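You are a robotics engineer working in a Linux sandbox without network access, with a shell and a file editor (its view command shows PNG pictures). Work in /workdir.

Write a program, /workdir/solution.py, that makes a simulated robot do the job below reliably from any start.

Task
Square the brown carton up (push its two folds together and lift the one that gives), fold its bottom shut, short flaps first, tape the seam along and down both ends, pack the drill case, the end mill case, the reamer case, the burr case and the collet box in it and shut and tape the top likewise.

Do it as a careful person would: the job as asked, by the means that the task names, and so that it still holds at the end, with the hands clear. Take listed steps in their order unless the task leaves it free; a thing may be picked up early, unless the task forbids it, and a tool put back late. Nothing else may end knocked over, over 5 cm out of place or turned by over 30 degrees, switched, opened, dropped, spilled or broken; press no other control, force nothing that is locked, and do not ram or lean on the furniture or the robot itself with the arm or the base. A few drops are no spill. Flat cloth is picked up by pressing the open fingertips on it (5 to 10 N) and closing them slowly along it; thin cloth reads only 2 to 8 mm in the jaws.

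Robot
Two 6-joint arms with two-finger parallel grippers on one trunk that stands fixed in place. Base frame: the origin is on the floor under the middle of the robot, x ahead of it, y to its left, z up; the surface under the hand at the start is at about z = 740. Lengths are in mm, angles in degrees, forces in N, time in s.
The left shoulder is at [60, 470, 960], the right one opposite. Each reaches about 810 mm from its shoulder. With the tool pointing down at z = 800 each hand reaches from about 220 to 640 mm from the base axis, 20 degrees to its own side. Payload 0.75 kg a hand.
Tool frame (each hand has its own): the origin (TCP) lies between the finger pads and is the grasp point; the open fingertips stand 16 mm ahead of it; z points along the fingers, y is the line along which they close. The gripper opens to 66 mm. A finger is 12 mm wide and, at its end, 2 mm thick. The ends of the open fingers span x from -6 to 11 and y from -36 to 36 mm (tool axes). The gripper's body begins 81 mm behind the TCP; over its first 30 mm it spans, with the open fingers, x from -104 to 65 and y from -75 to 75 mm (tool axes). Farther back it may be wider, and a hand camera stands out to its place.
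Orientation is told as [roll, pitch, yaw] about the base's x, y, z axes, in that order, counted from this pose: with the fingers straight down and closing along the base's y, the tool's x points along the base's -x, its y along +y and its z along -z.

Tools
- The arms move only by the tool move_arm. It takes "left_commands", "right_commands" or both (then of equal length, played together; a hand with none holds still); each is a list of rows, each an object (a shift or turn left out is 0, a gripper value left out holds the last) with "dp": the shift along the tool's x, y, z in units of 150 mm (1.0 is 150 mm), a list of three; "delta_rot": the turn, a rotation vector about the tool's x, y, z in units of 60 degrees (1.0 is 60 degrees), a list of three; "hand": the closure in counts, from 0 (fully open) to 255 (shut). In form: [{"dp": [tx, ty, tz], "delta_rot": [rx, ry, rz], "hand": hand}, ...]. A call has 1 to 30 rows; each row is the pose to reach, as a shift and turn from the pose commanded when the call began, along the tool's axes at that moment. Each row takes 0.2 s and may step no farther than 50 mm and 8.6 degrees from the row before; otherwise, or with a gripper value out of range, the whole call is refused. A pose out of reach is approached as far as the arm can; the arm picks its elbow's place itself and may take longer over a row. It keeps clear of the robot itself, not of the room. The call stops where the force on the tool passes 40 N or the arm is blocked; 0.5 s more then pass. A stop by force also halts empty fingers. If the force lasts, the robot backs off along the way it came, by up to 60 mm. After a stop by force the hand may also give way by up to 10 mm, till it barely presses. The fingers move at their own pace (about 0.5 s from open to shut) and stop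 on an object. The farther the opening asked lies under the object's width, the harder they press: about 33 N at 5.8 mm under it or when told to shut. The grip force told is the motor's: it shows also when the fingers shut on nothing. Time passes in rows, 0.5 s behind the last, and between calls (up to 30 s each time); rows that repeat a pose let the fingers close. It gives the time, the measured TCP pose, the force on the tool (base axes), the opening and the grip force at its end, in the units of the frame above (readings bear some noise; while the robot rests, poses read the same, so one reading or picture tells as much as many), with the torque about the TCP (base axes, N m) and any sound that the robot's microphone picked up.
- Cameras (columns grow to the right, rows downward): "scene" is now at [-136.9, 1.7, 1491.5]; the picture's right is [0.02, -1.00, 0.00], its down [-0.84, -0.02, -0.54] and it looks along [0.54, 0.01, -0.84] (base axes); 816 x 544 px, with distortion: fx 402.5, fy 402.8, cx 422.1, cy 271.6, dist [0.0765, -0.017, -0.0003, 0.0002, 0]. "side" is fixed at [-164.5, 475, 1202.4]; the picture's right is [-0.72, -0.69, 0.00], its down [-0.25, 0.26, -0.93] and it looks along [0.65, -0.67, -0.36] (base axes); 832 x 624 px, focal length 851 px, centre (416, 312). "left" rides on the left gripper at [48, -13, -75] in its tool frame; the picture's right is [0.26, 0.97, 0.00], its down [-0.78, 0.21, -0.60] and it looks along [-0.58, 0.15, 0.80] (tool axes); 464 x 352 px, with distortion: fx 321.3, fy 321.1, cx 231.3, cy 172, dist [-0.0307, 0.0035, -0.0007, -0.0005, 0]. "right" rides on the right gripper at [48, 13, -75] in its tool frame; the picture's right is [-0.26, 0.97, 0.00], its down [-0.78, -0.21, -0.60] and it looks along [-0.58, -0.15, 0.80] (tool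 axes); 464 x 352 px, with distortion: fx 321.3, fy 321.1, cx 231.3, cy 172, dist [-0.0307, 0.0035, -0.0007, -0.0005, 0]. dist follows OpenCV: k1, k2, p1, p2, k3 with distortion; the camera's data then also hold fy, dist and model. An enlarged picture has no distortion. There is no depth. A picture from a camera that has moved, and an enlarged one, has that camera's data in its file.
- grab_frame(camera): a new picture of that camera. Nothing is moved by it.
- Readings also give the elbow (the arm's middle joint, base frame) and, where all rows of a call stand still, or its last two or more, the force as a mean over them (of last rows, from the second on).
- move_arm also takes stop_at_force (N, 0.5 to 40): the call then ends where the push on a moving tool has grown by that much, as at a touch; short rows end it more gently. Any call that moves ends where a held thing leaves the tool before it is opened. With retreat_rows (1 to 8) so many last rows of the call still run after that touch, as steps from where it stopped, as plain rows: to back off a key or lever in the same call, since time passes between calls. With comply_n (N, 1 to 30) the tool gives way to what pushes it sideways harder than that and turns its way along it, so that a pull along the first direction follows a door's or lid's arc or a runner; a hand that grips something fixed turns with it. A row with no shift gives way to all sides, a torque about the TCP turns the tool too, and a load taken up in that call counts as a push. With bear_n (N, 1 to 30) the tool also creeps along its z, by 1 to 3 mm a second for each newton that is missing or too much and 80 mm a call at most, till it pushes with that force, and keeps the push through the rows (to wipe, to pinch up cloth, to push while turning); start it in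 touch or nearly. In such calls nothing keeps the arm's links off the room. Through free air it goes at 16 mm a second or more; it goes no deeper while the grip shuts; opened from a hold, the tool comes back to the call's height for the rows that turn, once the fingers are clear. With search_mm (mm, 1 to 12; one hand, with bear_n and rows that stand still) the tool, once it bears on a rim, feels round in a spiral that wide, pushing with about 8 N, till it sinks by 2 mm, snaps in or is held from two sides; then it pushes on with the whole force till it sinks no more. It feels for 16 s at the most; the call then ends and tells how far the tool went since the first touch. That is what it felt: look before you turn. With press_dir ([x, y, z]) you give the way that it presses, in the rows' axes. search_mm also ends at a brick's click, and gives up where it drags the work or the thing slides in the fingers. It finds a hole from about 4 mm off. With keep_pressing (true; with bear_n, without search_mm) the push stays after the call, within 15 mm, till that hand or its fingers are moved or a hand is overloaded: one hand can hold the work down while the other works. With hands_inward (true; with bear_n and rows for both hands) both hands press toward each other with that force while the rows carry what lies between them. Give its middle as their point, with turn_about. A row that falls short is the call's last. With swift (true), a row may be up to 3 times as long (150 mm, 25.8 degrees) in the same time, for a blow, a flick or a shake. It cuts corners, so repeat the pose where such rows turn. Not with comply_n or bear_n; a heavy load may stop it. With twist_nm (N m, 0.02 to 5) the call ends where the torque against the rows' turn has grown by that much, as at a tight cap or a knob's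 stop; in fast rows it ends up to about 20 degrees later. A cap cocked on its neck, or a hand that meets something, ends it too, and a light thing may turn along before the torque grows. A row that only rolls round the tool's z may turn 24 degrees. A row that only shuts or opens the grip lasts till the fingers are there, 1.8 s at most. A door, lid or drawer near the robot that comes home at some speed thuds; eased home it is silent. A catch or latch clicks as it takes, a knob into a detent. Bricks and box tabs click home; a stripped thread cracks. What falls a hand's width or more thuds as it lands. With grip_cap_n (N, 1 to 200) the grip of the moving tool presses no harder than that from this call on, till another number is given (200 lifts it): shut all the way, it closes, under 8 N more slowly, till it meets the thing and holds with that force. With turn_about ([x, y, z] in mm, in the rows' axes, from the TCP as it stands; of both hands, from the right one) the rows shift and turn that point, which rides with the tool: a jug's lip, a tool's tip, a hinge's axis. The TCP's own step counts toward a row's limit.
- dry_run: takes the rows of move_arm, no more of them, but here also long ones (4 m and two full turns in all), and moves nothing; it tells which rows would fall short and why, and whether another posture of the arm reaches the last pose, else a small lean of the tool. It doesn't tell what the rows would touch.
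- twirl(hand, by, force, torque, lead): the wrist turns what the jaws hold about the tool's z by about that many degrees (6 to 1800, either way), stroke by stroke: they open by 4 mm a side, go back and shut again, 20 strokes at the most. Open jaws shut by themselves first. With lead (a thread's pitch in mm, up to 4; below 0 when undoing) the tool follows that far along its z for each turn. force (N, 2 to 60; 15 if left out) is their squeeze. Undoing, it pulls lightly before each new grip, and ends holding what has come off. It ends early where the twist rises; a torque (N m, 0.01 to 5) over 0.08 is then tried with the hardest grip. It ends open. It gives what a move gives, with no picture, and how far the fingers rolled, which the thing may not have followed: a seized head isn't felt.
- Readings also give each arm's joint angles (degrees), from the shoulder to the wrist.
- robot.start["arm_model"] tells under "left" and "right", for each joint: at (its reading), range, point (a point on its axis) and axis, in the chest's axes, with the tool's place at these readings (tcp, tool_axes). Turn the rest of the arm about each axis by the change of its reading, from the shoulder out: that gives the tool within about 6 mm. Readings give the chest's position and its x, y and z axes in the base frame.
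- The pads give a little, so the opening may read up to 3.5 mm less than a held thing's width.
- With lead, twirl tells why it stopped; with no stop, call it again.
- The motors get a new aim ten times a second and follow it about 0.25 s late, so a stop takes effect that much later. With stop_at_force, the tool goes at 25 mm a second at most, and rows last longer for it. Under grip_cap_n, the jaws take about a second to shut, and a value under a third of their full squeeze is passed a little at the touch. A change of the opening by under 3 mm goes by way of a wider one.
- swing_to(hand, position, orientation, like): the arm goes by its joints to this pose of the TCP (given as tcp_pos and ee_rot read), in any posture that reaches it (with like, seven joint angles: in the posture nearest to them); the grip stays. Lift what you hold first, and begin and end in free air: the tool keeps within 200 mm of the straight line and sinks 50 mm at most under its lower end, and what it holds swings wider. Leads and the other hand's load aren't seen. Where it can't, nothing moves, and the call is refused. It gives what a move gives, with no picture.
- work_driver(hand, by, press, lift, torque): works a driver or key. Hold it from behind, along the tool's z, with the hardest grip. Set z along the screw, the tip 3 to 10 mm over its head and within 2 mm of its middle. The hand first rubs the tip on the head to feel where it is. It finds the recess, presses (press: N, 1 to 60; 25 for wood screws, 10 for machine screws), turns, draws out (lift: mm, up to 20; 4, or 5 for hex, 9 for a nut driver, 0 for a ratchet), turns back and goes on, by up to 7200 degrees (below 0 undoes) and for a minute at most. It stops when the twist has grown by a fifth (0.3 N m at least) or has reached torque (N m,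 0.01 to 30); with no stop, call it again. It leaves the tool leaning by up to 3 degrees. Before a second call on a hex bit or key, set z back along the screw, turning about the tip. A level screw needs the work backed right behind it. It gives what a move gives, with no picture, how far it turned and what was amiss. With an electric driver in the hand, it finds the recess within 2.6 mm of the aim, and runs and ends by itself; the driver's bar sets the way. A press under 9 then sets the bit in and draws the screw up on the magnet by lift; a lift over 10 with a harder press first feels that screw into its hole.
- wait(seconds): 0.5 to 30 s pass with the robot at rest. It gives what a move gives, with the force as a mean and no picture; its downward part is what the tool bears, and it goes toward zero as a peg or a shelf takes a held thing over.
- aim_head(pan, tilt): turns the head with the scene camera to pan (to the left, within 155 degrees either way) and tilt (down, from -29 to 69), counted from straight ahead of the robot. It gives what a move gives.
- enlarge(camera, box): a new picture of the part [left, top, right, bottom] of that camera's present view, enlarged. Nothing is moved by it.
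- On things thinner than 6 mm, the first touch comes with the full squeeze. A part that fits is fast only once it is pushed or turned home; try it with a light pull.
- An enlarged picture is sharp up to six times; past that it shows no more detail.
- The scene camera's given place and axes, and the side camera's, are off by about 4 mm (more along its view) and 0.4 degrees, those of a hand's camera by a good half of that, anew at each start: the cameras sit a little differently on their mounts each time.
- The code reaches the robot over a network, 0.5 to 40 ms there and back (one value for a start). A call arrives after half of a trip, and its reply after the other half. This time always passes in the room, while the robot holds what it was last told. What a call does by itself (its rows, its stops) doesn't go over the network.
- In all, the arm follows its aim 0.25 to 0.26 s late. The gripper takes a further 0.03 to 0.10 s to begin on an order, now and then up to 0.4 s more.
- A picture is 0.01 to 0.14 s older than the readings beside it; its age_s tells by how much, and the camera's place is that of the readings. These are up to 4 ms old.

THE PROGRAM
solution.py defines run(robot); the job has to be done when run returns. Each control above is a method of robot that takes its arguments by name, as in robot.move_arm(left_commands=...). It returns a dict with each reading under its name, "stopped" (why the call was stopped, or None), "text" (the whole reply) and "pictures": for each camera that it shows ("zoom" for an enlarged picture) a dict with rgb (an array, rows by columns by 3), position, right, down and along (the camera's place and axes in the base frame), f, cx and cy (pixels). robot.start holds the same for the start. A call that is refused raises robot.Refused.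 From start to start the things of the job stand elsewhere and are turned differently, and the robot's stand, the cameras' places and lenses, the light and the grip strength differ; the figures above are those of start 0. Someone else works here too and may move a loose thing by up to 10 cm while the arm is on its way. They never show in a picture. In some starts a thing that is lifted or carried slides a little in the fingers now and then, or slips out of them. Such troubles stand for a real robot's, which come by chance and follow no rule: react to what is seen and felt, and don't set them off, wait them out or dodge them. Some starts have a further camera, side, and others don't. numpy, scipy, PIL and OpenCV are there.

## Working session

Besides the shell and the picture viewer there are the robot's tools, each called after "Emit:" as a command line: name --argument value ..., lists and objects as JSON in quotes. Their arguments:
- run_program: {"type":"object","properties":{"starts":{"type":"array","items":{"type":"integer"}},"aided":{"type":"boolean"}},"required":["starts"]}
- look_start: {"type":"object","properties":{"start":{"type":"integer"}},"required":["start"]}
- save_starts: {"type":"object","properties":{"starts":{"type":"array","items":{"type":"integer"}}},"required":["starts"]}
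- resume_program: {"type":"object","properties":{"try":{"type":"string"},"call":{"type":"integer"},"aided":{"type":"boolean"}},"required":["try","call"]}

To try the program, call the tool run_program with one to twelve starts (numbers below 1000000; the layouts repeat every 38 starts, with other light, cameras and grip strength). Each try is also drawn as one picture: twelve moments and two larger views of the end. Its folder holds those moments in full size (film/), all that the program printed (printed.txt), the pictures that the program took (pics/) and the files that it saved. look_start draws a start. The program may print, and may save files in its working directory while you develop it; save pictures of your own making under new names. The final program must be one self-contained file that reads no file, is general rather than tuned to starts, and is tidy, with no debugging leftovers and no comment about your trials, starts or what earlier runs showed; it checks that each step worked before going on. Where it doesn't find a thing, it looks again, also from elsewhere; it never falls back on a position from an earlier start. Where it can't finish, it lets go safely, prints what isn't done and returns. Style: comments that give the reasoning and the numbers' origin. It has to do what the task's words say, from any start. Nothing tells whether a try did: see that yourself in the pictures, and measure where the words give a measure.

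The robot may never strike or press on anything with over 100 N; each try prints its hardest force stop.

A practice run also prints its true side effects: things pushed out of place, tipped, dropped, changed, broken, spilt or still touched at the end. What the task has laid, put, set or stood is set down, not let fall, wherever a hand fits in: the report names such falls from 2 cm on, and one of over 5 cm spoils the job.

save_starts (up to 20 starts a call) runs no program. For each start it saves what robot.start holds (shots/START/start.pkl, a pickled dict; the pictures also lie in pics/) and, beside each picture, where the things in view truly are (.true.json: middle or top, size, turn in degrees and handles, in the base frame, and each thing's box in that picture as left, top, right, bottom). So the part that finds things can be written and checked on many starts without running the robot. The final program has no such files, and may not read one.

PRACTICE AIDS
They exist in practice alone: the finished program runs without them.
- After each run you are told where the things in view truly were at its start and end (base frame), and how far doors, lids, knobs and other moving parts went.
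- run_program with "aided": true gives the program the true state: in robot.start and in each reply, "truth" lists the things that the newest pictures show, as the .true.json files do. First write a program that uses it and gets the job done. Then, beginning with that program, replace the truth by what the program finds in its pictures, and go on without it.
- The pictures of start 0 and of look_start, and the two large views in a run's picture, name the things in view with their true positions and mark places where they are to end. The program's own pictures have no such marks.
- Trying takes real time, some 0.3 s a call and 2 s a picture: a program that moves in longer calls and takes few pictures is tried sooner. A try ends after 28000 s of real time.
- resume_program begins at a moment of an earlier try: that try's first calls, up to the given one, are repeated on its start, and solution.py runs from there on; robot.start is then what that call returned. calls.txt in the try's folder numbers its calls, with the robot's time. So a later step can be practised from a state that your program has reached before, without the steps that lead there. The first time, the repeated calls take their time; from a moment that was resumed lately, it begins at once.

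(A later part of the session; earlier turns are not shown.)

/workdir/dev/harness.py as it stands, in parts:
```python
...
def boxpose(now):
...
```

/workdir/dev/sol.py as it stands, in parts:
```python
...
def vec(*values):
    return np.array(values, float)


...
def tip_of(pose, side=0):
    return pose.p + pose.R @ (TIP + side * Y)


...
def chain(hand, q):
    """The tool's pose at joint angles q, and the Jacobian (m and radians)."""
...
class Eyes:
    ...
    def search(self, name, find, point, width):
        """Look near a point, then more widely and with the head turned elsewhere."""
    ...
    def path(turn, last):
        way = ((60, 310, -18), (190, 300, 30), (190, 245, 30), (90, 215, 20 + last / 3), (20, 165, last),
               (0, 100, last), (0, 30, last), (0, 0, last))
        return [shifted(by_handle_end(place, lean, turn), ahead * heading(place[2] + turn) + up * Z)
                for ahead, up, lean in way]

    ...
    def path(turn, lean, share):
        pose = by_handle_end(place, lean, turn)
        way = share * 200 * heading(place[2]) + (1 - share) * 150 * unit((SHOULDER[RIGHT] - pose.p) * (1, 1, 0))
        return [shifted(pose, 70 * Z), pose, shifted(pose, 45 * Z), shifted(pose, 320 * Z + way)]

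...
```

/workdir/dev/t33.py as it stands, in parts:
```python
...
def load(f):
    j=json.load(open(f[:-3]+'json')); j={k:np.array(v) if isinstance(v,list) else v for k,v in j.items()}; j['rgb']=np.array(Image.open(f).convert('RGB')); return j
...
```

View /workdir/view/s.png

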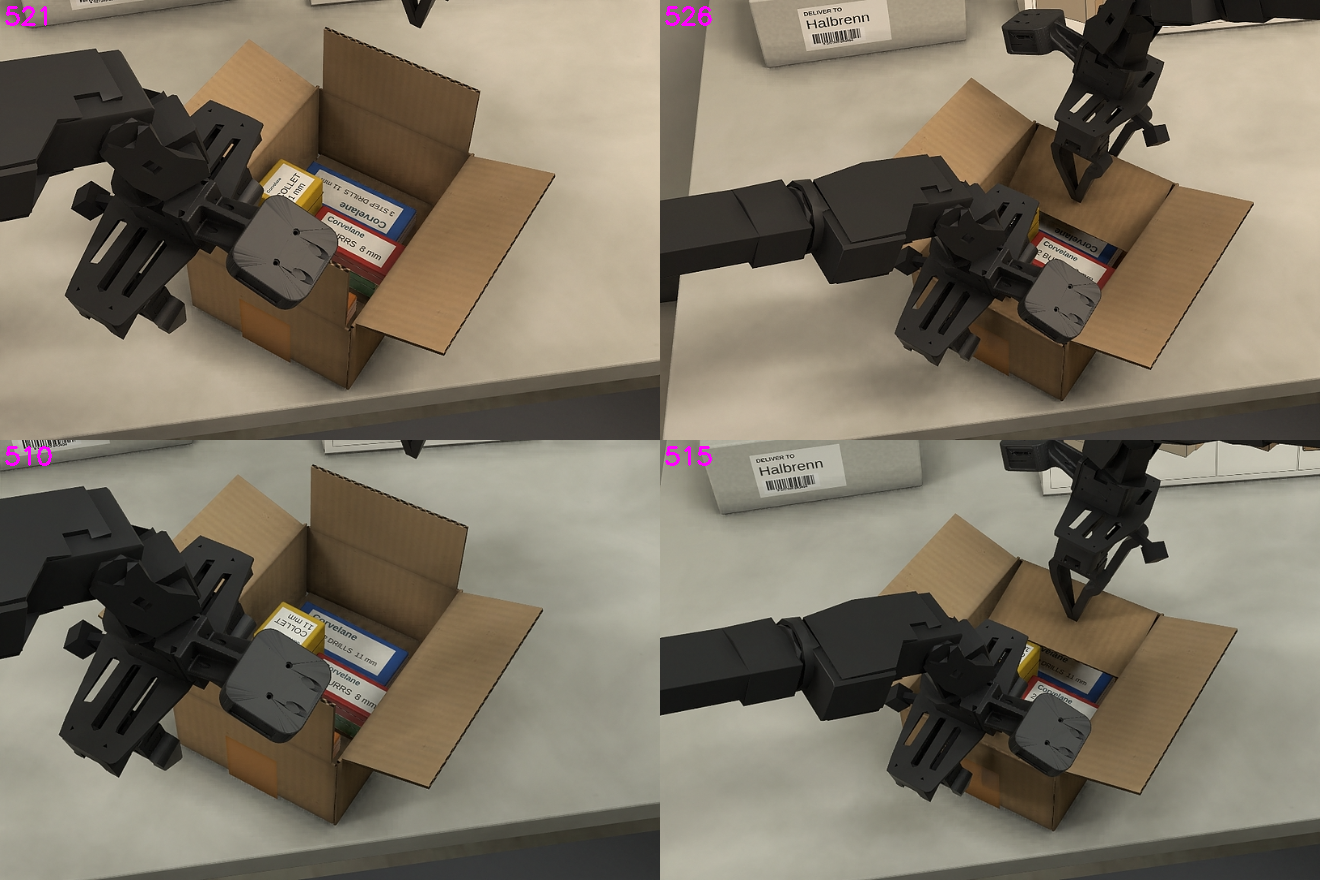

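```bash
cd /workdir/dev; cat t45.py; python3 t45.py 109_start126 495 550; python3 t45.py 109_start128 485 540
```

```text
import sys,glob,pickle; sys.path.insert(0,'/workdir/dev')
from harness import *
d=glob.glob(f'/workdir/runs/{sys.argv[1]}')[0]; lo,hi=int(sys.argv[2]),int(sys.argv[3])
P=pickle.load(open(d+'/pics.pkl','rb'))
for k,cam,now,q in P:
    if not lo<=k<=hi: continue
    b=boxpose(now)
    if b is None: continue
    R=b[1]; al=R[:,0]*np.sign(R[1,0]); ac=np.cross(Z,al)
    s=f'{k} {b[0][:2]} {azimuth(al):.0f} '+' '.join(a for a in angles(now).split() if a[:3] in('ltf','rtf'))
    for name in CASES:
        c=now.get(name)
        if c: v=vec(*c['centre'])-b[0]; s+=f" | {name[:4]} {v@al:4.0f} {v@ac:4.0f} {c['centre'][2]:.0f} y{wrap(c['yaw']-azimuth(al),90):3.0f} t{c.get('tilt')}"
    print(s)
495 [354.  -8.] 89 ltf=0 | dril  -51  -10 758 y  1 t0 | end    56   -4 759 y  3 t0 | ream    2   -8 757 y  1 t0 | burr   -2   21 780 y -0 t0 | coll   -2  -47 794 y -0 t0
496 [354.  -8.] 89 ltf=0 | dril  -51  -10 758 y  1 t0 | end    56   -4 759 y  3 t0 | ream    2   -8 757 y  1 t0 | burr   -2   21 780 y -0 t0 | coll   -2  -47 794 y -0 t0
497 [354.  -8.] 89 ltf=0 | dril  -51  -10 758 y  1 t0 | end    56   -4 759 y  3 t0 | ream    2   -8 757 y  1 t0 | burr   -2   21 780 y -0 t0 | coll   -2  -47 794 y -0 t0
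498 [354.  -8.] 89 ltf=0 | dril  -51  -10 758 y  1 t0 | end    56   -4 759 y  3 t0 | ream    2   -8 757 y  1 t0 | burr   -2   21 780 y -0 t0 | coll   -2  -47 794 y -0 t0
499 [354.  -8.] 89 ltf=0 | dril  -51  -10 758 y  1 t0 | end    56   -4 759 y  3 t0 | ream    2   -8 757 y  1 t0 | burr   -2   21 780 y -0 t0 | coll   -2  -47 794 y -0 t0
500 [354.  -8.] 89 ltf=0 | dril  -51  -10 758 y  1 t0 | end    56   -4 759 y  3 t0 | ream    2   -8 757 y  1 t0 | burr   -2   21 780 y -0 t0 | coll   -2  -47 794 y -0 t0
501 [354.  -8.] 89 ltf=0 | dril  -51  -10 758 y  1 t0 | end    56   -4 759 y  3 t0 | ream    2   -8 757 y  1 t0 | burr   -2   21 780 y -0 t0 | coll   -2  -47 794 y -0 t0
506 [354.  -8.] 89 ltf=0 rtf=-0 | dril  -51  -10 758 y  1 t0 | end    56   -4 759 y  3 t0 | ream    2   -8 757 y  1 t0 | burr   -2   21 780 y -0 t0 | coll   -3  -47 794 y -0 t0
515 [ 379.4 -113.5] 140 ltf=0 rtf=-0 | dril  -51   -9 758 y  0 t0 | end    56   -6 759 y  2 t0 | ream    2   -8 757 y  0 t0 | burr   -1   21 780 y -1 t0 | coll   -3  -47 793 y -2 t0
516 [ 379.4 -113.5] 140 ltf=0 rtf=-0 | dril  -51   -9 758 y  0 t0 | end    56   -6 759 y  2 t0 | ream    2   -8 757 y  0 t0 | burr   -1   21 780 y -1 t0 | coll   -3  -47 793 y -2 t0
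521 [ 379.5 -113.5] 139 ltf=0 rtf=-0 | dril  -50  -10 758 y  1 t0 | end    56   -5 759 y  3 t0 | ream    2   -8 757 y  1 t0 | burr   -1   21 780 y -0 t0 | coll   -2  -47 793 y -1 t0
526 [ 380.  -114.5] 139 ltf=136.5 rtf=121.3 | dril  -51   -9 758 y  1 t0 | end    56   -5 759 y  2 t0 | ream    3   -8 756 y  1 t0 | burr   -2   20 779 y -0 t0 | coll   -2  -47 793 y -1 t0
531 [ 380.  -113.9] 139 rtf=65.2 | dril  -50   -9 758 y  1 t0 | end    56   -4 759 y  2 t0 | ream    2   -7 756 y  1 t0 | burr   -2   21 779 y  0 t0 | coll   -2  -47 793 y -1 t0
532 [ 380.  -113.9] 139 rtf=65.2 | dril  -50   -9 758 y  1 t0 | end    56   -4 759 y  2 t0 | ream    2   -7 756 y  1 t0 | burr   -2   21 779 y  0 t0 | coll   -2  -47 793 y -1 t0
533 [ 380.  -113.9] 139 rtf=65.2 | dril  -50   -9 758 y  1 t0 | end    56   -4 759 y  2 t0 | ream    2   -7 756 y  1 t0 | burr   -2   21 779 y  0 t0 | coll   -2  -47 793 y -1 t0
535 [ 380.  -114.3] 139 ltf=81.3 rtf=65.2 | dril  -50   -9 758 y  1 t0 | end    56   -5 759 y  2 t0 | ream    3   -7 756 y  1 t0 | burr   -2   20 779 y -0 t0 | coll   -2  -47 793 y -1 t0
547 [ 376.4 -109.8] 139 rtf=89.9 | dril  -52   -9 758 y  1 t0 | end    56   -5 759 y  2 t0 | ream    2   -8 756 y  0 t0 | burr   -2   21 779 y  0 t0 | coll   -2  -47 793 y -1 t0
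548 [ 376.4 -109.8] 139 rtf=89.9 | dril  -52   -9 758 y  1 t0 | end    56   -5 759 y  2 t0 | ream    2   -8 756 y  0 t0 | burr   -2   21 779 y  0 t0 | coll   -2  -47 793 y -1 t0
549 [ 376.4 -109.8] 139 rtf=89.9 | dril  -52   -9 758 y  1 t0 | end    56   -5 759 y  2 t0 | ream    2   -8 756 y  0 t0 | burr   -2   21 779 y  0 t0 | coll   -2  -47 793 y -1 t0
495 [357.   -4.8] 90 ltf=0 rtf=-0 | dril  -49   -5 758 y -0 t0 | end    59   -7 759 y  2 t0 | ream    6   -1 757 y -1 t0 | burr    4   32 780 y -0 t0 | coll   -3  -33 793 y -1 t0
504 [ 386.9 -108.9] 139 rtf=-0 | dril  -50   -4 758 y -1 t0 | end    58   -7 759 y  1 t0 | ream    5   -2 756 y -2 t0 | burr    4   32 779 y -1 t0 | coll   -3  -33 793 y -1 t0
505 [ 387.2 -109. ] 139 ltf=0 rtf=-0 | dril  -49   -4 758 y -1 t0 | end    58   -7 759 y  1 t0 | ream    6   -2 756 y -2 t0 | burr    4   32 779 y -1 t0 | coll   -3  -33 793 y -1 t0
510 [ 387.3 -109. ] 139 ltf=0 rtf=-0 | dril  -49   -4 758 y -1 t0 | end    59   -7 759 y  1 t0 | ream    6   -2 756 y -2 t0 | burr    4   32 779 y -1 t0 | coll   -3  -33 793 y -1 t0
515 [ 390.6 -106. ] 140 ltf=135.8 rtf=103.5 | dril  -49   -4 758 y -0 t0 | end    58   -6 759 y  2 t0 | ream    7   -1 756 y -0 t0 | burr    4   32 779 y  1 t0 | coll   -3  -33 794 y  1 t8
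520 [ 390.1 -105.4] 141 rtf=60.8 | dril  -50   -4 758 y -1 t0 | end    58   -7 759 y  1 t0 | ream    6   -1 756 y -1 t0 | burr    3   32 779 y  0 t0 | coll    1  -33 793 y  0 t0
521 [ 390.3 -105.4] 141 rtf=60.8 | dril  -50   -4 758 y -1 t0 | end    58   -7 759 y  1 t0 | ream    6   -1 756 y -1 t0 | burr    4   32 779 y  0 t0 | coll    2  -33 793 y  0 t0
522 [ 390.3 -105.4] 141 rtf=60.8 | dril  -50   -4 758 y -1 t0 | end    58   -7 759 y  1 t0 | ream    6   -1 756 y -1 t0 | burr    4   32 779 y  0 t0 | coll    2  -33 793 y  0 t0
524 [ 390.5 -105.5] 141 ltf=81.1 rtf=60.8 | dril  -49   -4 758 y -1 t0 | end    58   -7 759 y  1 t0 | ream    6   -1 756 y -1 t0 | burr    4   32 779 y  0 t0 | coll    2  -33 793 y  0 t0
536 [ 387.8 -101.7] 140 rtf=90 | dril  -49   -4 758 y  0 t0 | end    58   -7 759 y  2 t0 | ream    7   -1 756 y  0 t0 | burr    4   32 779 y  1 t0 | coll    2  -32 793 y  1 t0
537 [ 387.8 -101.7] 140 rtf=90 | dril  -49   -4 758 y  0 t0 | end    58   -7 759 y  2 t0 | ream    7   -1 756 y  0 t0 | burr    4   32 779 y  1 t0 | coll    2  -32 793 y  1 t0
538 [ 387.8 -101.7] 140 rtf=90 | dril  -49   -4 758 y  0 t0 | end    58   -7 759 y  2 t0 | ream    7   -1 756 y  0 t0 | burr    4   32 779 y  1 t0 | coll    2  -32 793 y  1 t0
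```

```bash
cd /workdir/dev; cat > t55.py <<'EOF'
from harness import *
for run,calls in (('109_start128',(510,515)),('109_start126',(521,526))):
    P=pickle.load(open(f'../runs/{run}/pics.pkl','rb'))
    for k,cam,now,q in P:
        if k in calls:
            b=boxpose(now); R=b[1]; al=R[:,0]*np.sign(R[1,0]); ac=np.cross(Z,al); F=lambda v:vec((v-b[0])@al,(v-b[0])@ac,v[2])
            print(run,k)
            for n,v in now.items():
                if 'top flap' in n and ('left' in n or 'right' in n) or 'collet' in n or 'right wall' in n or 'left wall' in n: print('  ',n,{a:(F(vec(*c)) if a in('centre','pivot') else c) for a,c in v.items() if a not in('name','box','handles')})
            job=pickle.load(open(f'../runs/{run}/ck0.pkl','rb'))[2]
            for h in HANDS:
                p=chain(h,q[h]+job.motion.arms[h].zero)[0]; print('  ',h,[F(tip_of(p,s)) for s in (28,-28)])
EOF
python3 t55.py
```

```text
109_start128 510
   collet box {'centre': array([ -2.7, -32.9, 793. ]), 'size': [45.0, 45.0, 48.0], 'yaw': 48.0, 'tilt': 0, 'foot_top_z': [769.0, 817.0]}
   brown carton left top flap {'centre': array([101.5,  -0.1, 872. ]), 'moves': 'turns', 'axis': [0.63, 0.78, 0.0], 'pivot': array([101.5,  -0.1, 834. ]), 'now': 0.0, 'shut_open': [90.0, 0.0]}
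   brown carton right top flap {'centre': array([-101.9,   -0.1,  872. ]), 'moves': 'turns', 'axis': [-0.63, -0.78, 0.0], 'pivot': array([-101.9,   -0.1,  834. ]), 'now': -0.0, 'shut_open': [90.0, 0.0]}
   brown carton left wall {'centre': array([101.5,  -0.1, 790. ]), 'moves': 'turns', 'axis': [0.0, 0.0, -1.0], 'pivot': array([ 97.3,  74.6, 790. ]), 'now': 87.5, 'shut_open': [90.0, 0.0]}
   brown carton right wall {'centre': array([-101.8,   -0.1,  790. ]), 'moves': 'turns', 'axis': [0.0, 0.0, -1.0], 'pivot': array([-96.2, -74.9, 790. ]), 'now': 87.5, 'shut_open': [90.0, 0.0]}
   left [array([137.3,   4.6, 923.5]), array([191.9,   6.7, 911.3])]
   right [array([-139.7,    0.7,  923.3]), array([-194.6,   -1.2,  912.2])]
109_start128 515
   collet box {'centre': array([ -3.3, -32.6, 794. ]), 'size': [45.0, 45.0, 48.0], 'yaw': 51.0, 'tilt': 8, 'foot_top_z': [767.0, 821.0]}
   brown carton left wall {'centre': array([102. ,   0.1, 790. ]), 'moves': 'turns', 'axis': [0.0, 0.0, -1.0], 'pivot': array([ 97. ,  75.2, 790. ]), 'now': 87.5, 'shut_open': [90.0, 0.0]}
   brown carton left top flap {'centre': array([ 75.7,  -1. , 807. ]), 'moves': 'turns', 'axis': [0.6, 0.8, 0.0], 'pivot': array([102.1,   0.1, 834. ]), 'now': 135.8, 'shut_open': [90.0, 0.0]}
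   brown carton right top flap {'centre': array([-64.7,   0.8, 825. ]), 'moves': 'turns', 'axis': [-0.6, -0.8, 0.0], 'pivot': array([-102.5,   -0.6,  834. ]), 'now': 103.5, 'shut_open': [90.0, 0.0]}
   brown carton right wall {'centre': array([-101.8,    0. ,  790. ]), 'moves': 'turns', 'axis': [0.0, 0.0, -1.0], 'pivot': array([-96.8, -75. , 790. ]), 'now': 87.5, 'shut_open': [90.0, 0.0]}
   left [array([ 66.3,   0.7, 798.2]), array([121. ,   1.6, 786.5])]
   right [array([-61.7,   4.5, 828.2]), array([-116.3,    2.2,  815.9])]
109_start126 521
   collet box {'centre': array([ -2.2, -47.3, 793. ]), 'size': [45.0, 45.0, 48.0], 'yaw': -42.0, 'tilt': 0, 'foot_top_z': [769.0, 818.0]}
   brown carton right top flap {'centre': array([-102.1,    0. ,  872. ]), 'moves': 'turns', 'axis': [-0.63, -0.77, 0.0], 'pivot': array([-102.1,    0. ,  834. ]), 'now': -0.0, 'shut_open': [90.0, 0.0]}
   brown carton left top flap {'centre': array([102.1,  -0. , 872. ]), 'moves': 'turns', 'axis': [0.63, 0.77, 0.0], 'pivot': array([102.1,  -0. , 834. ]), 'now': 0.0, 'shut_open': [90.0, 0.0]}
   brown carton right wall {'centre': array([-102.1,    0. ,  790. ]), 'moves': 'turns', 'axis': [0.0, 0.0, -1.0], 'pivot': array([-98.6, -74.7, 790. ]), 'now': 88.6, 'shut_open': [90.0, 0.0]}
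   brown carton left wall {'centre': array([102.1,  -0. , 790. ]), 'moves': 'turns', 'axis': [0.0, 0.0, -1.0], 'pivot': array([ 98.6,  74.7, 790. ]), 'now': 88.6, 'shut_open': [90.0, 0.0]}
   left [array([139.6,  -8.2, 923. ]), array([194.3,  -7.4, 911.1])]
   right [array([-135.6,  -13.5,  920. ]), array([-190.3,  -15.2,  908.3])]
109_start126 526
   collet box {'centre': array([ -1.6, -47. , 793. ]), 'size': [45.0, 45.0, 48.0], 'yaw': -42.0, 'tilt': 0, 'foot_top_z': [769.0, 817.0]}
   brown carton left wall {'centre': array([101.7,   0. , 790. ]), 'moves': 'turns', 'axis': [0.0, 0.0, -1.0], 'pivot': array([ 98.7,  75.4, 790. ]), 'now': 88.6, 'shut_open': [90.0, 0.0]}
   brown carton left top flap {'centre': array([ 75.5,  -0.2, 806. ]), 'moves': 'turns', 'axis': [0.64, 0.77, 0.0], 'pivot': array([101.7,   0. , 834. ]), 'now': 136.5, 'shut_open': [90.0, 0.0]}
   brown carton right top flap {'centre': array([-69.1,   0.4, 814. ]), 'moves': 'turns', 'axis': [-0.64, -0.77, 0.0], 'pivot': array([-101.7,   -0. ,  834. ]), 'now': 121.3, 'shut_open': [90.0, 0.0]}
   brown carton right wall {'centre': array([-101.7,   -0. ,  790. ]), 'moves': 'turns', 'axis': [0.0, 0.0, -1.0], 'pivot': array([-98. , -74.8, 790. ]), 'now': 88.6, 'shut_open': [90.0, 0.0]}
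   left [array([ 64.7,  -8. , 799.7]), array([119.3,  -6.7, 787.7])]
   right [array([-54.1, -10.9, 812.2]), array([-108.8,  -13.6,  800.5])]
```

```bash
cd /workdir/dev; grep -n "class Carton" -A48 ../src/c_vision.py; grep -n "def colour_inside" -B2 -A50 ../src/c_vision.py
```

```text
299:class Carton(namedtuple('Carton', 'x y yaw skew height flaps')):
300-    """The standing carton: its middle, the heading of `along`, how far the short walls are off
301-    square, the rim's height, and the upper flaps' angles inward from upright. These are in the
302-    order of `sides`: the short ones of the left and the right hand, the near and the far one."""
303-
304-    @property
305-    def rim(self):
306-        return vec(self.x, self.y, self.height)
307-
308-    @property
309-    def along(self):
310-        return heading(self.yaw)
311-
312-    @property
313-    def across(self):
314-        return heading(self.yaw + 90)
315-
316-    @property
317-    def sides(self):
318-        """For each wall: the middle of its top edge, half of that edge, and the way inward."""
319-        long, short = (LONG / 2 + 2) * self.along, (SHORT / 2 + 2) * heading(self.yaw + 90 + self.skew)
320-        ends = [(self.rim + k * long, short, -k * heading(self.yaw + self.skew)) for k in (1, -1)]
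321-        return ends + [(self.rim + k * short, long, -k * self.across) for k in (1, -1)]
322-
323-    def solids(self):
324-        middle, half, _ = self.sides[0]
325-        corners = [self.rim + 1.02 * (i * (middle - self.rim) + j * half) for i in (-1, 1) for j in (-1, 1)]
326-        body = np.vstack([corners, np.array(corners) + (TABLE - self.height) * Z])
327-        return [body] + [
328-            np.array([hinge + 0.98 * i * half + j * length * (Z * cos(angle) + inward * sin(angle))
329-                      for i in (-1, 1) for j in (0, 1)])
330-            for (hinge, half, inward), angle, length in zip(self.sides, self.flaps, FLAPS)]
331-
332-    def panels(self):
333-        """The four walls and their flaps, each as a corner and the two edges that leave it."""
334-        return np.array([(hinge - half, 2 * half, way)
335-                         for (hinge, half, inward), angle, length in zip(self.sides, self.flaps, FLAPS)
336-                         for way in ((TABLE - self.height) * Z, length * (Z * cos(angle) + inward * sin(angle)))])
337-
338-    def edges(self):
339-        """Ten pieces of each panel's edges: their middles, and their lengths as vectors."""
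340-        corner, a, b = self.panels().transpose(1, 0, 2)[:, :, None]
341-        shares = np.linspace(0.08, 0.92, 10)[:, None]
342-        lines = ((corner, a), (corner + b, a), (corner, b), (corner + a, b))
343-        return (np.hstack([start + shares * way for start, way in lines]).reshape(-1, 3),
344-                np.hstack([way / 10 + 0 * shares for _, way in lines]).reshape(-1, 3))
345-
346-    def hides(self, points, eye):
347-        rays = (eye - points) / np.linalg.norm(eye - points, axis=1)[:, None]
448-
449-
450:def colour_inside(view, carton, name):
451-    """Where a case's colour shows in the carton's mouth. Shade deepens the card's tint, so the
452-    colour has to be strong."""
453-    mouth = placed(block(NONE, (LONG, SHORT, 0)), carton, carton.height)
454-    return view.coloured(CASES[name][0], fade=1.55) * view.outline(mouth)
455-
456-
457-def shows_inside(view, carton, name):
458-    """The thinnest case shows 500 mm2 of its colour."""
459-    return colour_inside(view, carton, name).sum() > 120 * view.scale(carton.rim) ** 2
460-
461-
462-def off_middle(view, carton, name):
463-    """How far along the carton a case lies whose lid is some 25 mm under the rim."""
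464-    mask = cv2.morphologyEx(np.uint8(colour_inside(view, carton, name) > 0.5), cv2.MORPH_OPEN, disc(3))
465-    points = [view.point(pixel[::-1], carton.height - 25) for pixel in np.argwhere(mask)[::3]]
466-    return np.percentile((points - carton.rim) @ carton.along, [2, 98]).mean() if points else np.inf
467-
468-
469-def shows_tape(view, carton, end):
470-    """Whether tape shows on the seam and down the left end (1) or the right one (-1). Its tint is
471-    stronger than the card's beside it by 0.4, or else, in the end's shade, it is a fifth lighter.
472-    Bare card differs by 0.04 at most."""
473-    def looks(point, way):
474-        patch = np.array([point + 11 * i * carton.across + 3 * j * way for i in (-1, 1) for j in (-1, 1)])
475-        return vec(*(np.divide(*view.total(values, patch)) for values in (view.strength, np.log(view.level))))
476-
477-    spots = [(carton.rim + along * carton.along + 2 * Z, carton.along) for along in range(-90, 91, 10) if end > 0]
478-    spots += [(carton.rim + end * (LONG / 2 + 4) * carton.along - down * Z, Z) for down in (12, 22, 32)]
479-    return all(max((looks(point, way) - looks(point + side * carton.across, way)).max() for side in (-50, 50)) > 0.09
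480-               for point, way in spots)
481-
482-
483-def find_tips(view, pose, empty):
484-    """The pixels where the ends of the open fingers are seen, by their side in the tool's y.
485-    Each makes a dark wedge, once the opening in its frame is filled, with lighter all round.
486-    What was as dark in the view `empty`, taken with the arms at rest, is no finger."""
487-    sides, scale = (-34, 34), view.scale(pose.p)
488-    ends = view.pixels([tip_of(pose, side) for side in sides])
489-    near, pattern = np.zeros(view.shape, np.uint8), np.zeros(view.shape, np.float32)
490-    for side, end in zip(sides, ends):
491-        cv2.circle(near, np.int32(end).tolist(), int(26 * scale), 1, -1)
492-        finger = finger_points(66)
493-        finger = finger[finger[:, 1] * side > 0]
494-        inner = finger * (1, 0, 1) + (side - np.sign(side)) * Y
495-        pattern += view.outline(pose.p + np.vstack([finger, inner]) @ pose.R.T)
496-    pattern = np.float32(near * (1.5 * np.minimum(pattern, 1) - 0.5))
497-    murky = cv2.dilate(view.taken_over(empty, np.uint8((empty.level < 0.65) & (empty.strength < 0.4))),
498-                       disc(4 * scale))
499-    dark = np.uint8((view.level < 0.55) & (view.strength < 0.3) & (murky == 0))
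500-    dark = cv2.morphologyEx(dark, cv2.MORPH_OPEN, disc(1.2 * scale))
```

```bash
cd /workdir/dev; cat > t56.py <<'EOF'
from harness import *
import re
for d in sorted(glob.glob('../runs/*_start*')):
    n=int(os.path.basename(d)[:3])
    if n<84 or not os.path.exists(d+'/pics.pkl') or not os.path.exists(d+'/log.txt'): continue
    log=open(d+'/log.txt').read(); m=re.search(r'== \[(\d+)\] 11 pack',log)
    if not m: continue
    k0=int(m.group(1)); pk=re.findall(r'\[(\d+)\] picked collet box (\w+)',log[:m.start()])
    if not pk: continue
    P=pickle.load(open(d+'/pics.pkl','rb')); out=[]
    for k,cam,now,q in P:
        if int(pk[-1][0])<k<=k0 and 'collet box' in now and now['collet box']['centre'][2]<800 and now['collet box']['centre'][2]>785:
            b=boxpose(now)
            if b is None: continue
            R=b[1]; al=R[:,0]*np.sign(R[1,0]); ac=np.cross(Z,al); v=vec(*now['collet box']['centre'])-b[0]
            sk=90-b[2]; out.append((v@al,v@ac,sk,v@al+(v@ac)*np.tan(np.radians(sk))))
    seen=re.search(r'seen \[(.*?)\]',log[m.start():m.start()+700])
    if out: print(os.path.basename(d),pk[-1][1],'first along %.1f across %.0f skew %.1f sheared %.1f'%out[0],'| last %.1f'%out[-1][3],'seen skew',seen and seen.group(1).split()[3])
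EOF
python3 t56.py
```

```text
102_start108 left first along 5.3 across -53 skew 2.5 sheared 3.0 | last 3.0 seen skew 3.
102_start109 left first along 5.0 across -53 skew 0.4 sheared 4.6 | last 4.6 seen skew 0.4
102_start112 left first along 2.7 across -47 skew 0.0 sheared 2.7 | last 2.7 seen skew 0.2
102_start113 left first along -0.4 across -43 skew 2.5 sheared -2.3 | last -2.3 seen skew 2.5
109_start126 left first along -2.5 across -47 skew 1.4 sheared -3.6 | last -3.6 seen skew 1.4
109_start127 left first along 4.7 across -53 skew 0.8 sheared 3.9 | last 3.9 seen skew 0.6
109_start132 left first along 0.5 across -46 skew 2.4 sheared -1.4 | last -1.4 seen skew 2.1
```

```bash
cd /workdir/dev; grep -h "centred" ../runs/10[5-9]*/log.txt; grep -n -B6 -A3 "11 pack the collet" ../runs/109_start127/log.txt | cut -c1-200; python3 t45.py 109_start127 480 540 | cut -c1-200| head -20; ls ../runs | tail -60 | tr '\n' ' '
```

```text
  [452] centred; off -24.3 [407.0, -38.0, 782.0] 47
  [451] centred; off -3.5 [401.0, -6.0, 793.0] 0
  [451] centred; off -1.5 [401.0, -5.0, 793.0] 0
  [510] centred; off -1.8 [392.0, -2.0, 794.0] 0
  [496] centred; off -1.7 [401.0, -11.0, 794.0] 0
  [444] centred; off -0.9 [412.0, -3.0, 793.0] 0
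  [486] centred; off -3.1 [390.0, -8.0, 793.0] 0
  [481] centred; off -0.6 [394.0, 3.0, 793.0] 0
44-  [400] picked burr case left (np.int64(0), np.int64(6), np.int64(0), np.int64(22)) [515.2 199.7  92.3   0. ] true [508.0, 210.0, 750.0] w 35.0 sunk -0.7
45-== [410] 10 pack the burr case t=893 cpu=160 heard 
46-    [436.0, -1.0, 790.0] -90.0 90 ltf=0 lw=89.2
47-    true [358.7  -1.3 789.8] yaw -90.3 up [-0.  0.  1.] th 89.2 | seen [365.9  -5.7  89.9   0.3 838.   -1.4  -0.6 -79.3 -72. ]
48-  [423] picked collet box left (np.int64(180), np.int64(18), np.int64(0), np.int64(0)) [536.  120.3  75.6   0. ] true [530.0, 125.0, 764.0] w 44.6 sunk -1.8
49-  [444] centred; off -0.9 [412.0, -3.0, 793.0] 0
50:== [446] 11 pack the collet box t=960 cpu=172 heard 
51-    [437.0, -2.0, 790.0] -91.0 90 ltf=0
52-  [459] NOTE left hand out of reach, approached as far as the arm can: row 10 (row 10: the arm would meet the robot's body; short by  None
53-  at seal:2320 > set_straight:2396 > leave:2356 > both:384 > follow:378
077_start80 077_start86 078_start53 079_start53 080_start53 081_start80 082_start41 082_start43 082_start46 082_start47 083_start47 084_start47 085_start47 086_start47 087_start47 088_start47 089_start47 090_start47 091_start100 091_start101 091_start102 091_start103 091_start105 091_start106 092_start101 092_start102 093_start102 094_start102 095_start102 096_start102 097_start102 098_start102 099_start106 100_start101 100_start102 100_start105 100_start106 101_start102 101_start105 101_start107 102_start108 102_start109 102_start110 102_start111 102_start112 102_start113 102_start120 102_start125 103_start110 104_start110 105_start113 106_start110 107_start110 108_start110 109_start114 109_start126 109_start127 109_start128 109_start131 109_start132 
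```

```bash
cd /workdir/dev; cat > t56.py <<'EOF'
from harness import *
import re
for d in sorted(glob.glob('../runs/*_start*')):
    n=int(os.path.basename(d)[:3])
    if n<60 or not os.path.exists(d+'/pics.pkl') or not os.path.exists(d+'/log.txt'): continue
    log=open(d+'/log.txt').read(); m=re.search(r'== \[(\d+)\] 11 pack',log)
    if not m: continue
    k0=int(m.group(1)); pk=re.findall(r'\[(\d+)\] picked collet box (\w+)',log[:m.start()])
    if not pk: continue
    P=pickle.load(open(d+'/pics.pkl','rb')); out=[]; b=None
    for k,cam,now,q in P:
        if k>k0+2: break
        if sum(n.startswith('brown') for n in now)>=5 and any('wall' in n for n in now): b=boxpose(now)
        if int(pk[-1][0])<k and 'collet box' in now and 785<now['collet box']['centre'][2]<800 and b:
            R=b[1]; al=R[:,0]*np.sign(R[1,0]); ac=np.cross(Z,al); v=vec(*now['collet box']['centre'])-b[0]
            sk=90-b[2]; out.append((v@al,v@ac,sk,v@al+(v@ac)*np.tan(np.radians(sk))))
    seen=re.search(r'seen \[(.*?)\]',log[m.start():m.start()+700])
    if out: print(os.path.basename(d),pk[-1][1],'first along %.1f across %.0f skew %.1f sheared %.1f'%out[0],'| last %.1f'%out[-1][3],'seen skew',seen and seen.group(1).split()[3])
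EOF
python3 t56.py
```

```text
072_start61 left first along 0.7 across -40 skew 2.5 sheared -1.0 | last -1.0 seen skew None
075_start53 left first along 3.4 across -46 skew 1.3 sheared 2.3 | last 2.3 seen skew None
082_start41 left first along 4.0 across -49 skew 1.4 sheared 2.8 | last 2.8 seen skew None
082_start43 left first along 1.4 across -48 skew 2.3 sheared -0.5 | last -0.5 seen skew None
082_start46 left first along 2.1 across -48 skew 2.5 sheared -0.0 | last -0.0 seen skew None
100_start101 left first along 4.0 across -45 skew 0.9 sheared 3.2 | last 3.2 seen skew None
100_start106 left first along 4.6 across -46 skew 2.6 sheared 2.5 | last 2.5 seen skew None
102_start108 left first along 4.7 across -54 skew 2.5 sheared 2.4 | last 2.4 seen skew 3.
102_start109 left first along 4.8 across -53 skew 0.4 sheared 4.5 | last 4.5 seen skew 0.4
102_start110 left first along 2.8 across -49 skew 0.6 sheared 2.3 | last 2.3 seen skew 1.
102_start111 left first along 2.3 across -33 skew 0.0 sheared 2.3 | last 2.3 seen skew None
102_start112 left first along 2.7 across -47 skew 0.0 sheared 2.7 | last 2.7 seen skew 0.2
102_start113 left first along -0.6 across -43 skew 2.5 sheared -2.5 | last -2.5 seen skew 2.5
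102_start120 left first along 2.3 across -46 skew 2.6 sheared 0.2 | last 0.2 seen skew None
107_start110 left first along 5.0 across -53 skew 0.9 sheared 4.2 | last -5.8 seen skew 0.5
108_start110 left first along 6.0 across -53 skew 0.9 sheared 5.2 | last -4.8 seen skew None
109_start114 left first along -1.7 across -43 skew 1.0 sheared -2.5 | last -2.5 seen skew 0.7
109_start126 left first along -2.5 across -47 skew 1.4 sheared -3.7 | last -3.7 seen skew 1.4
109_start127 left first along 3.5 across -54 skew 0.8 sheared 2.7 | last -2.3 seen skew 0.6
109_start128 left first along -3.5 across -33 skew 2.5 sheared -5.0 | last -5.0 seen skew 2.5
109_start132 left first along 0.5 across -46 skew 2.4 sheared -1.5 | last -1.5 seen skew 2.1
```

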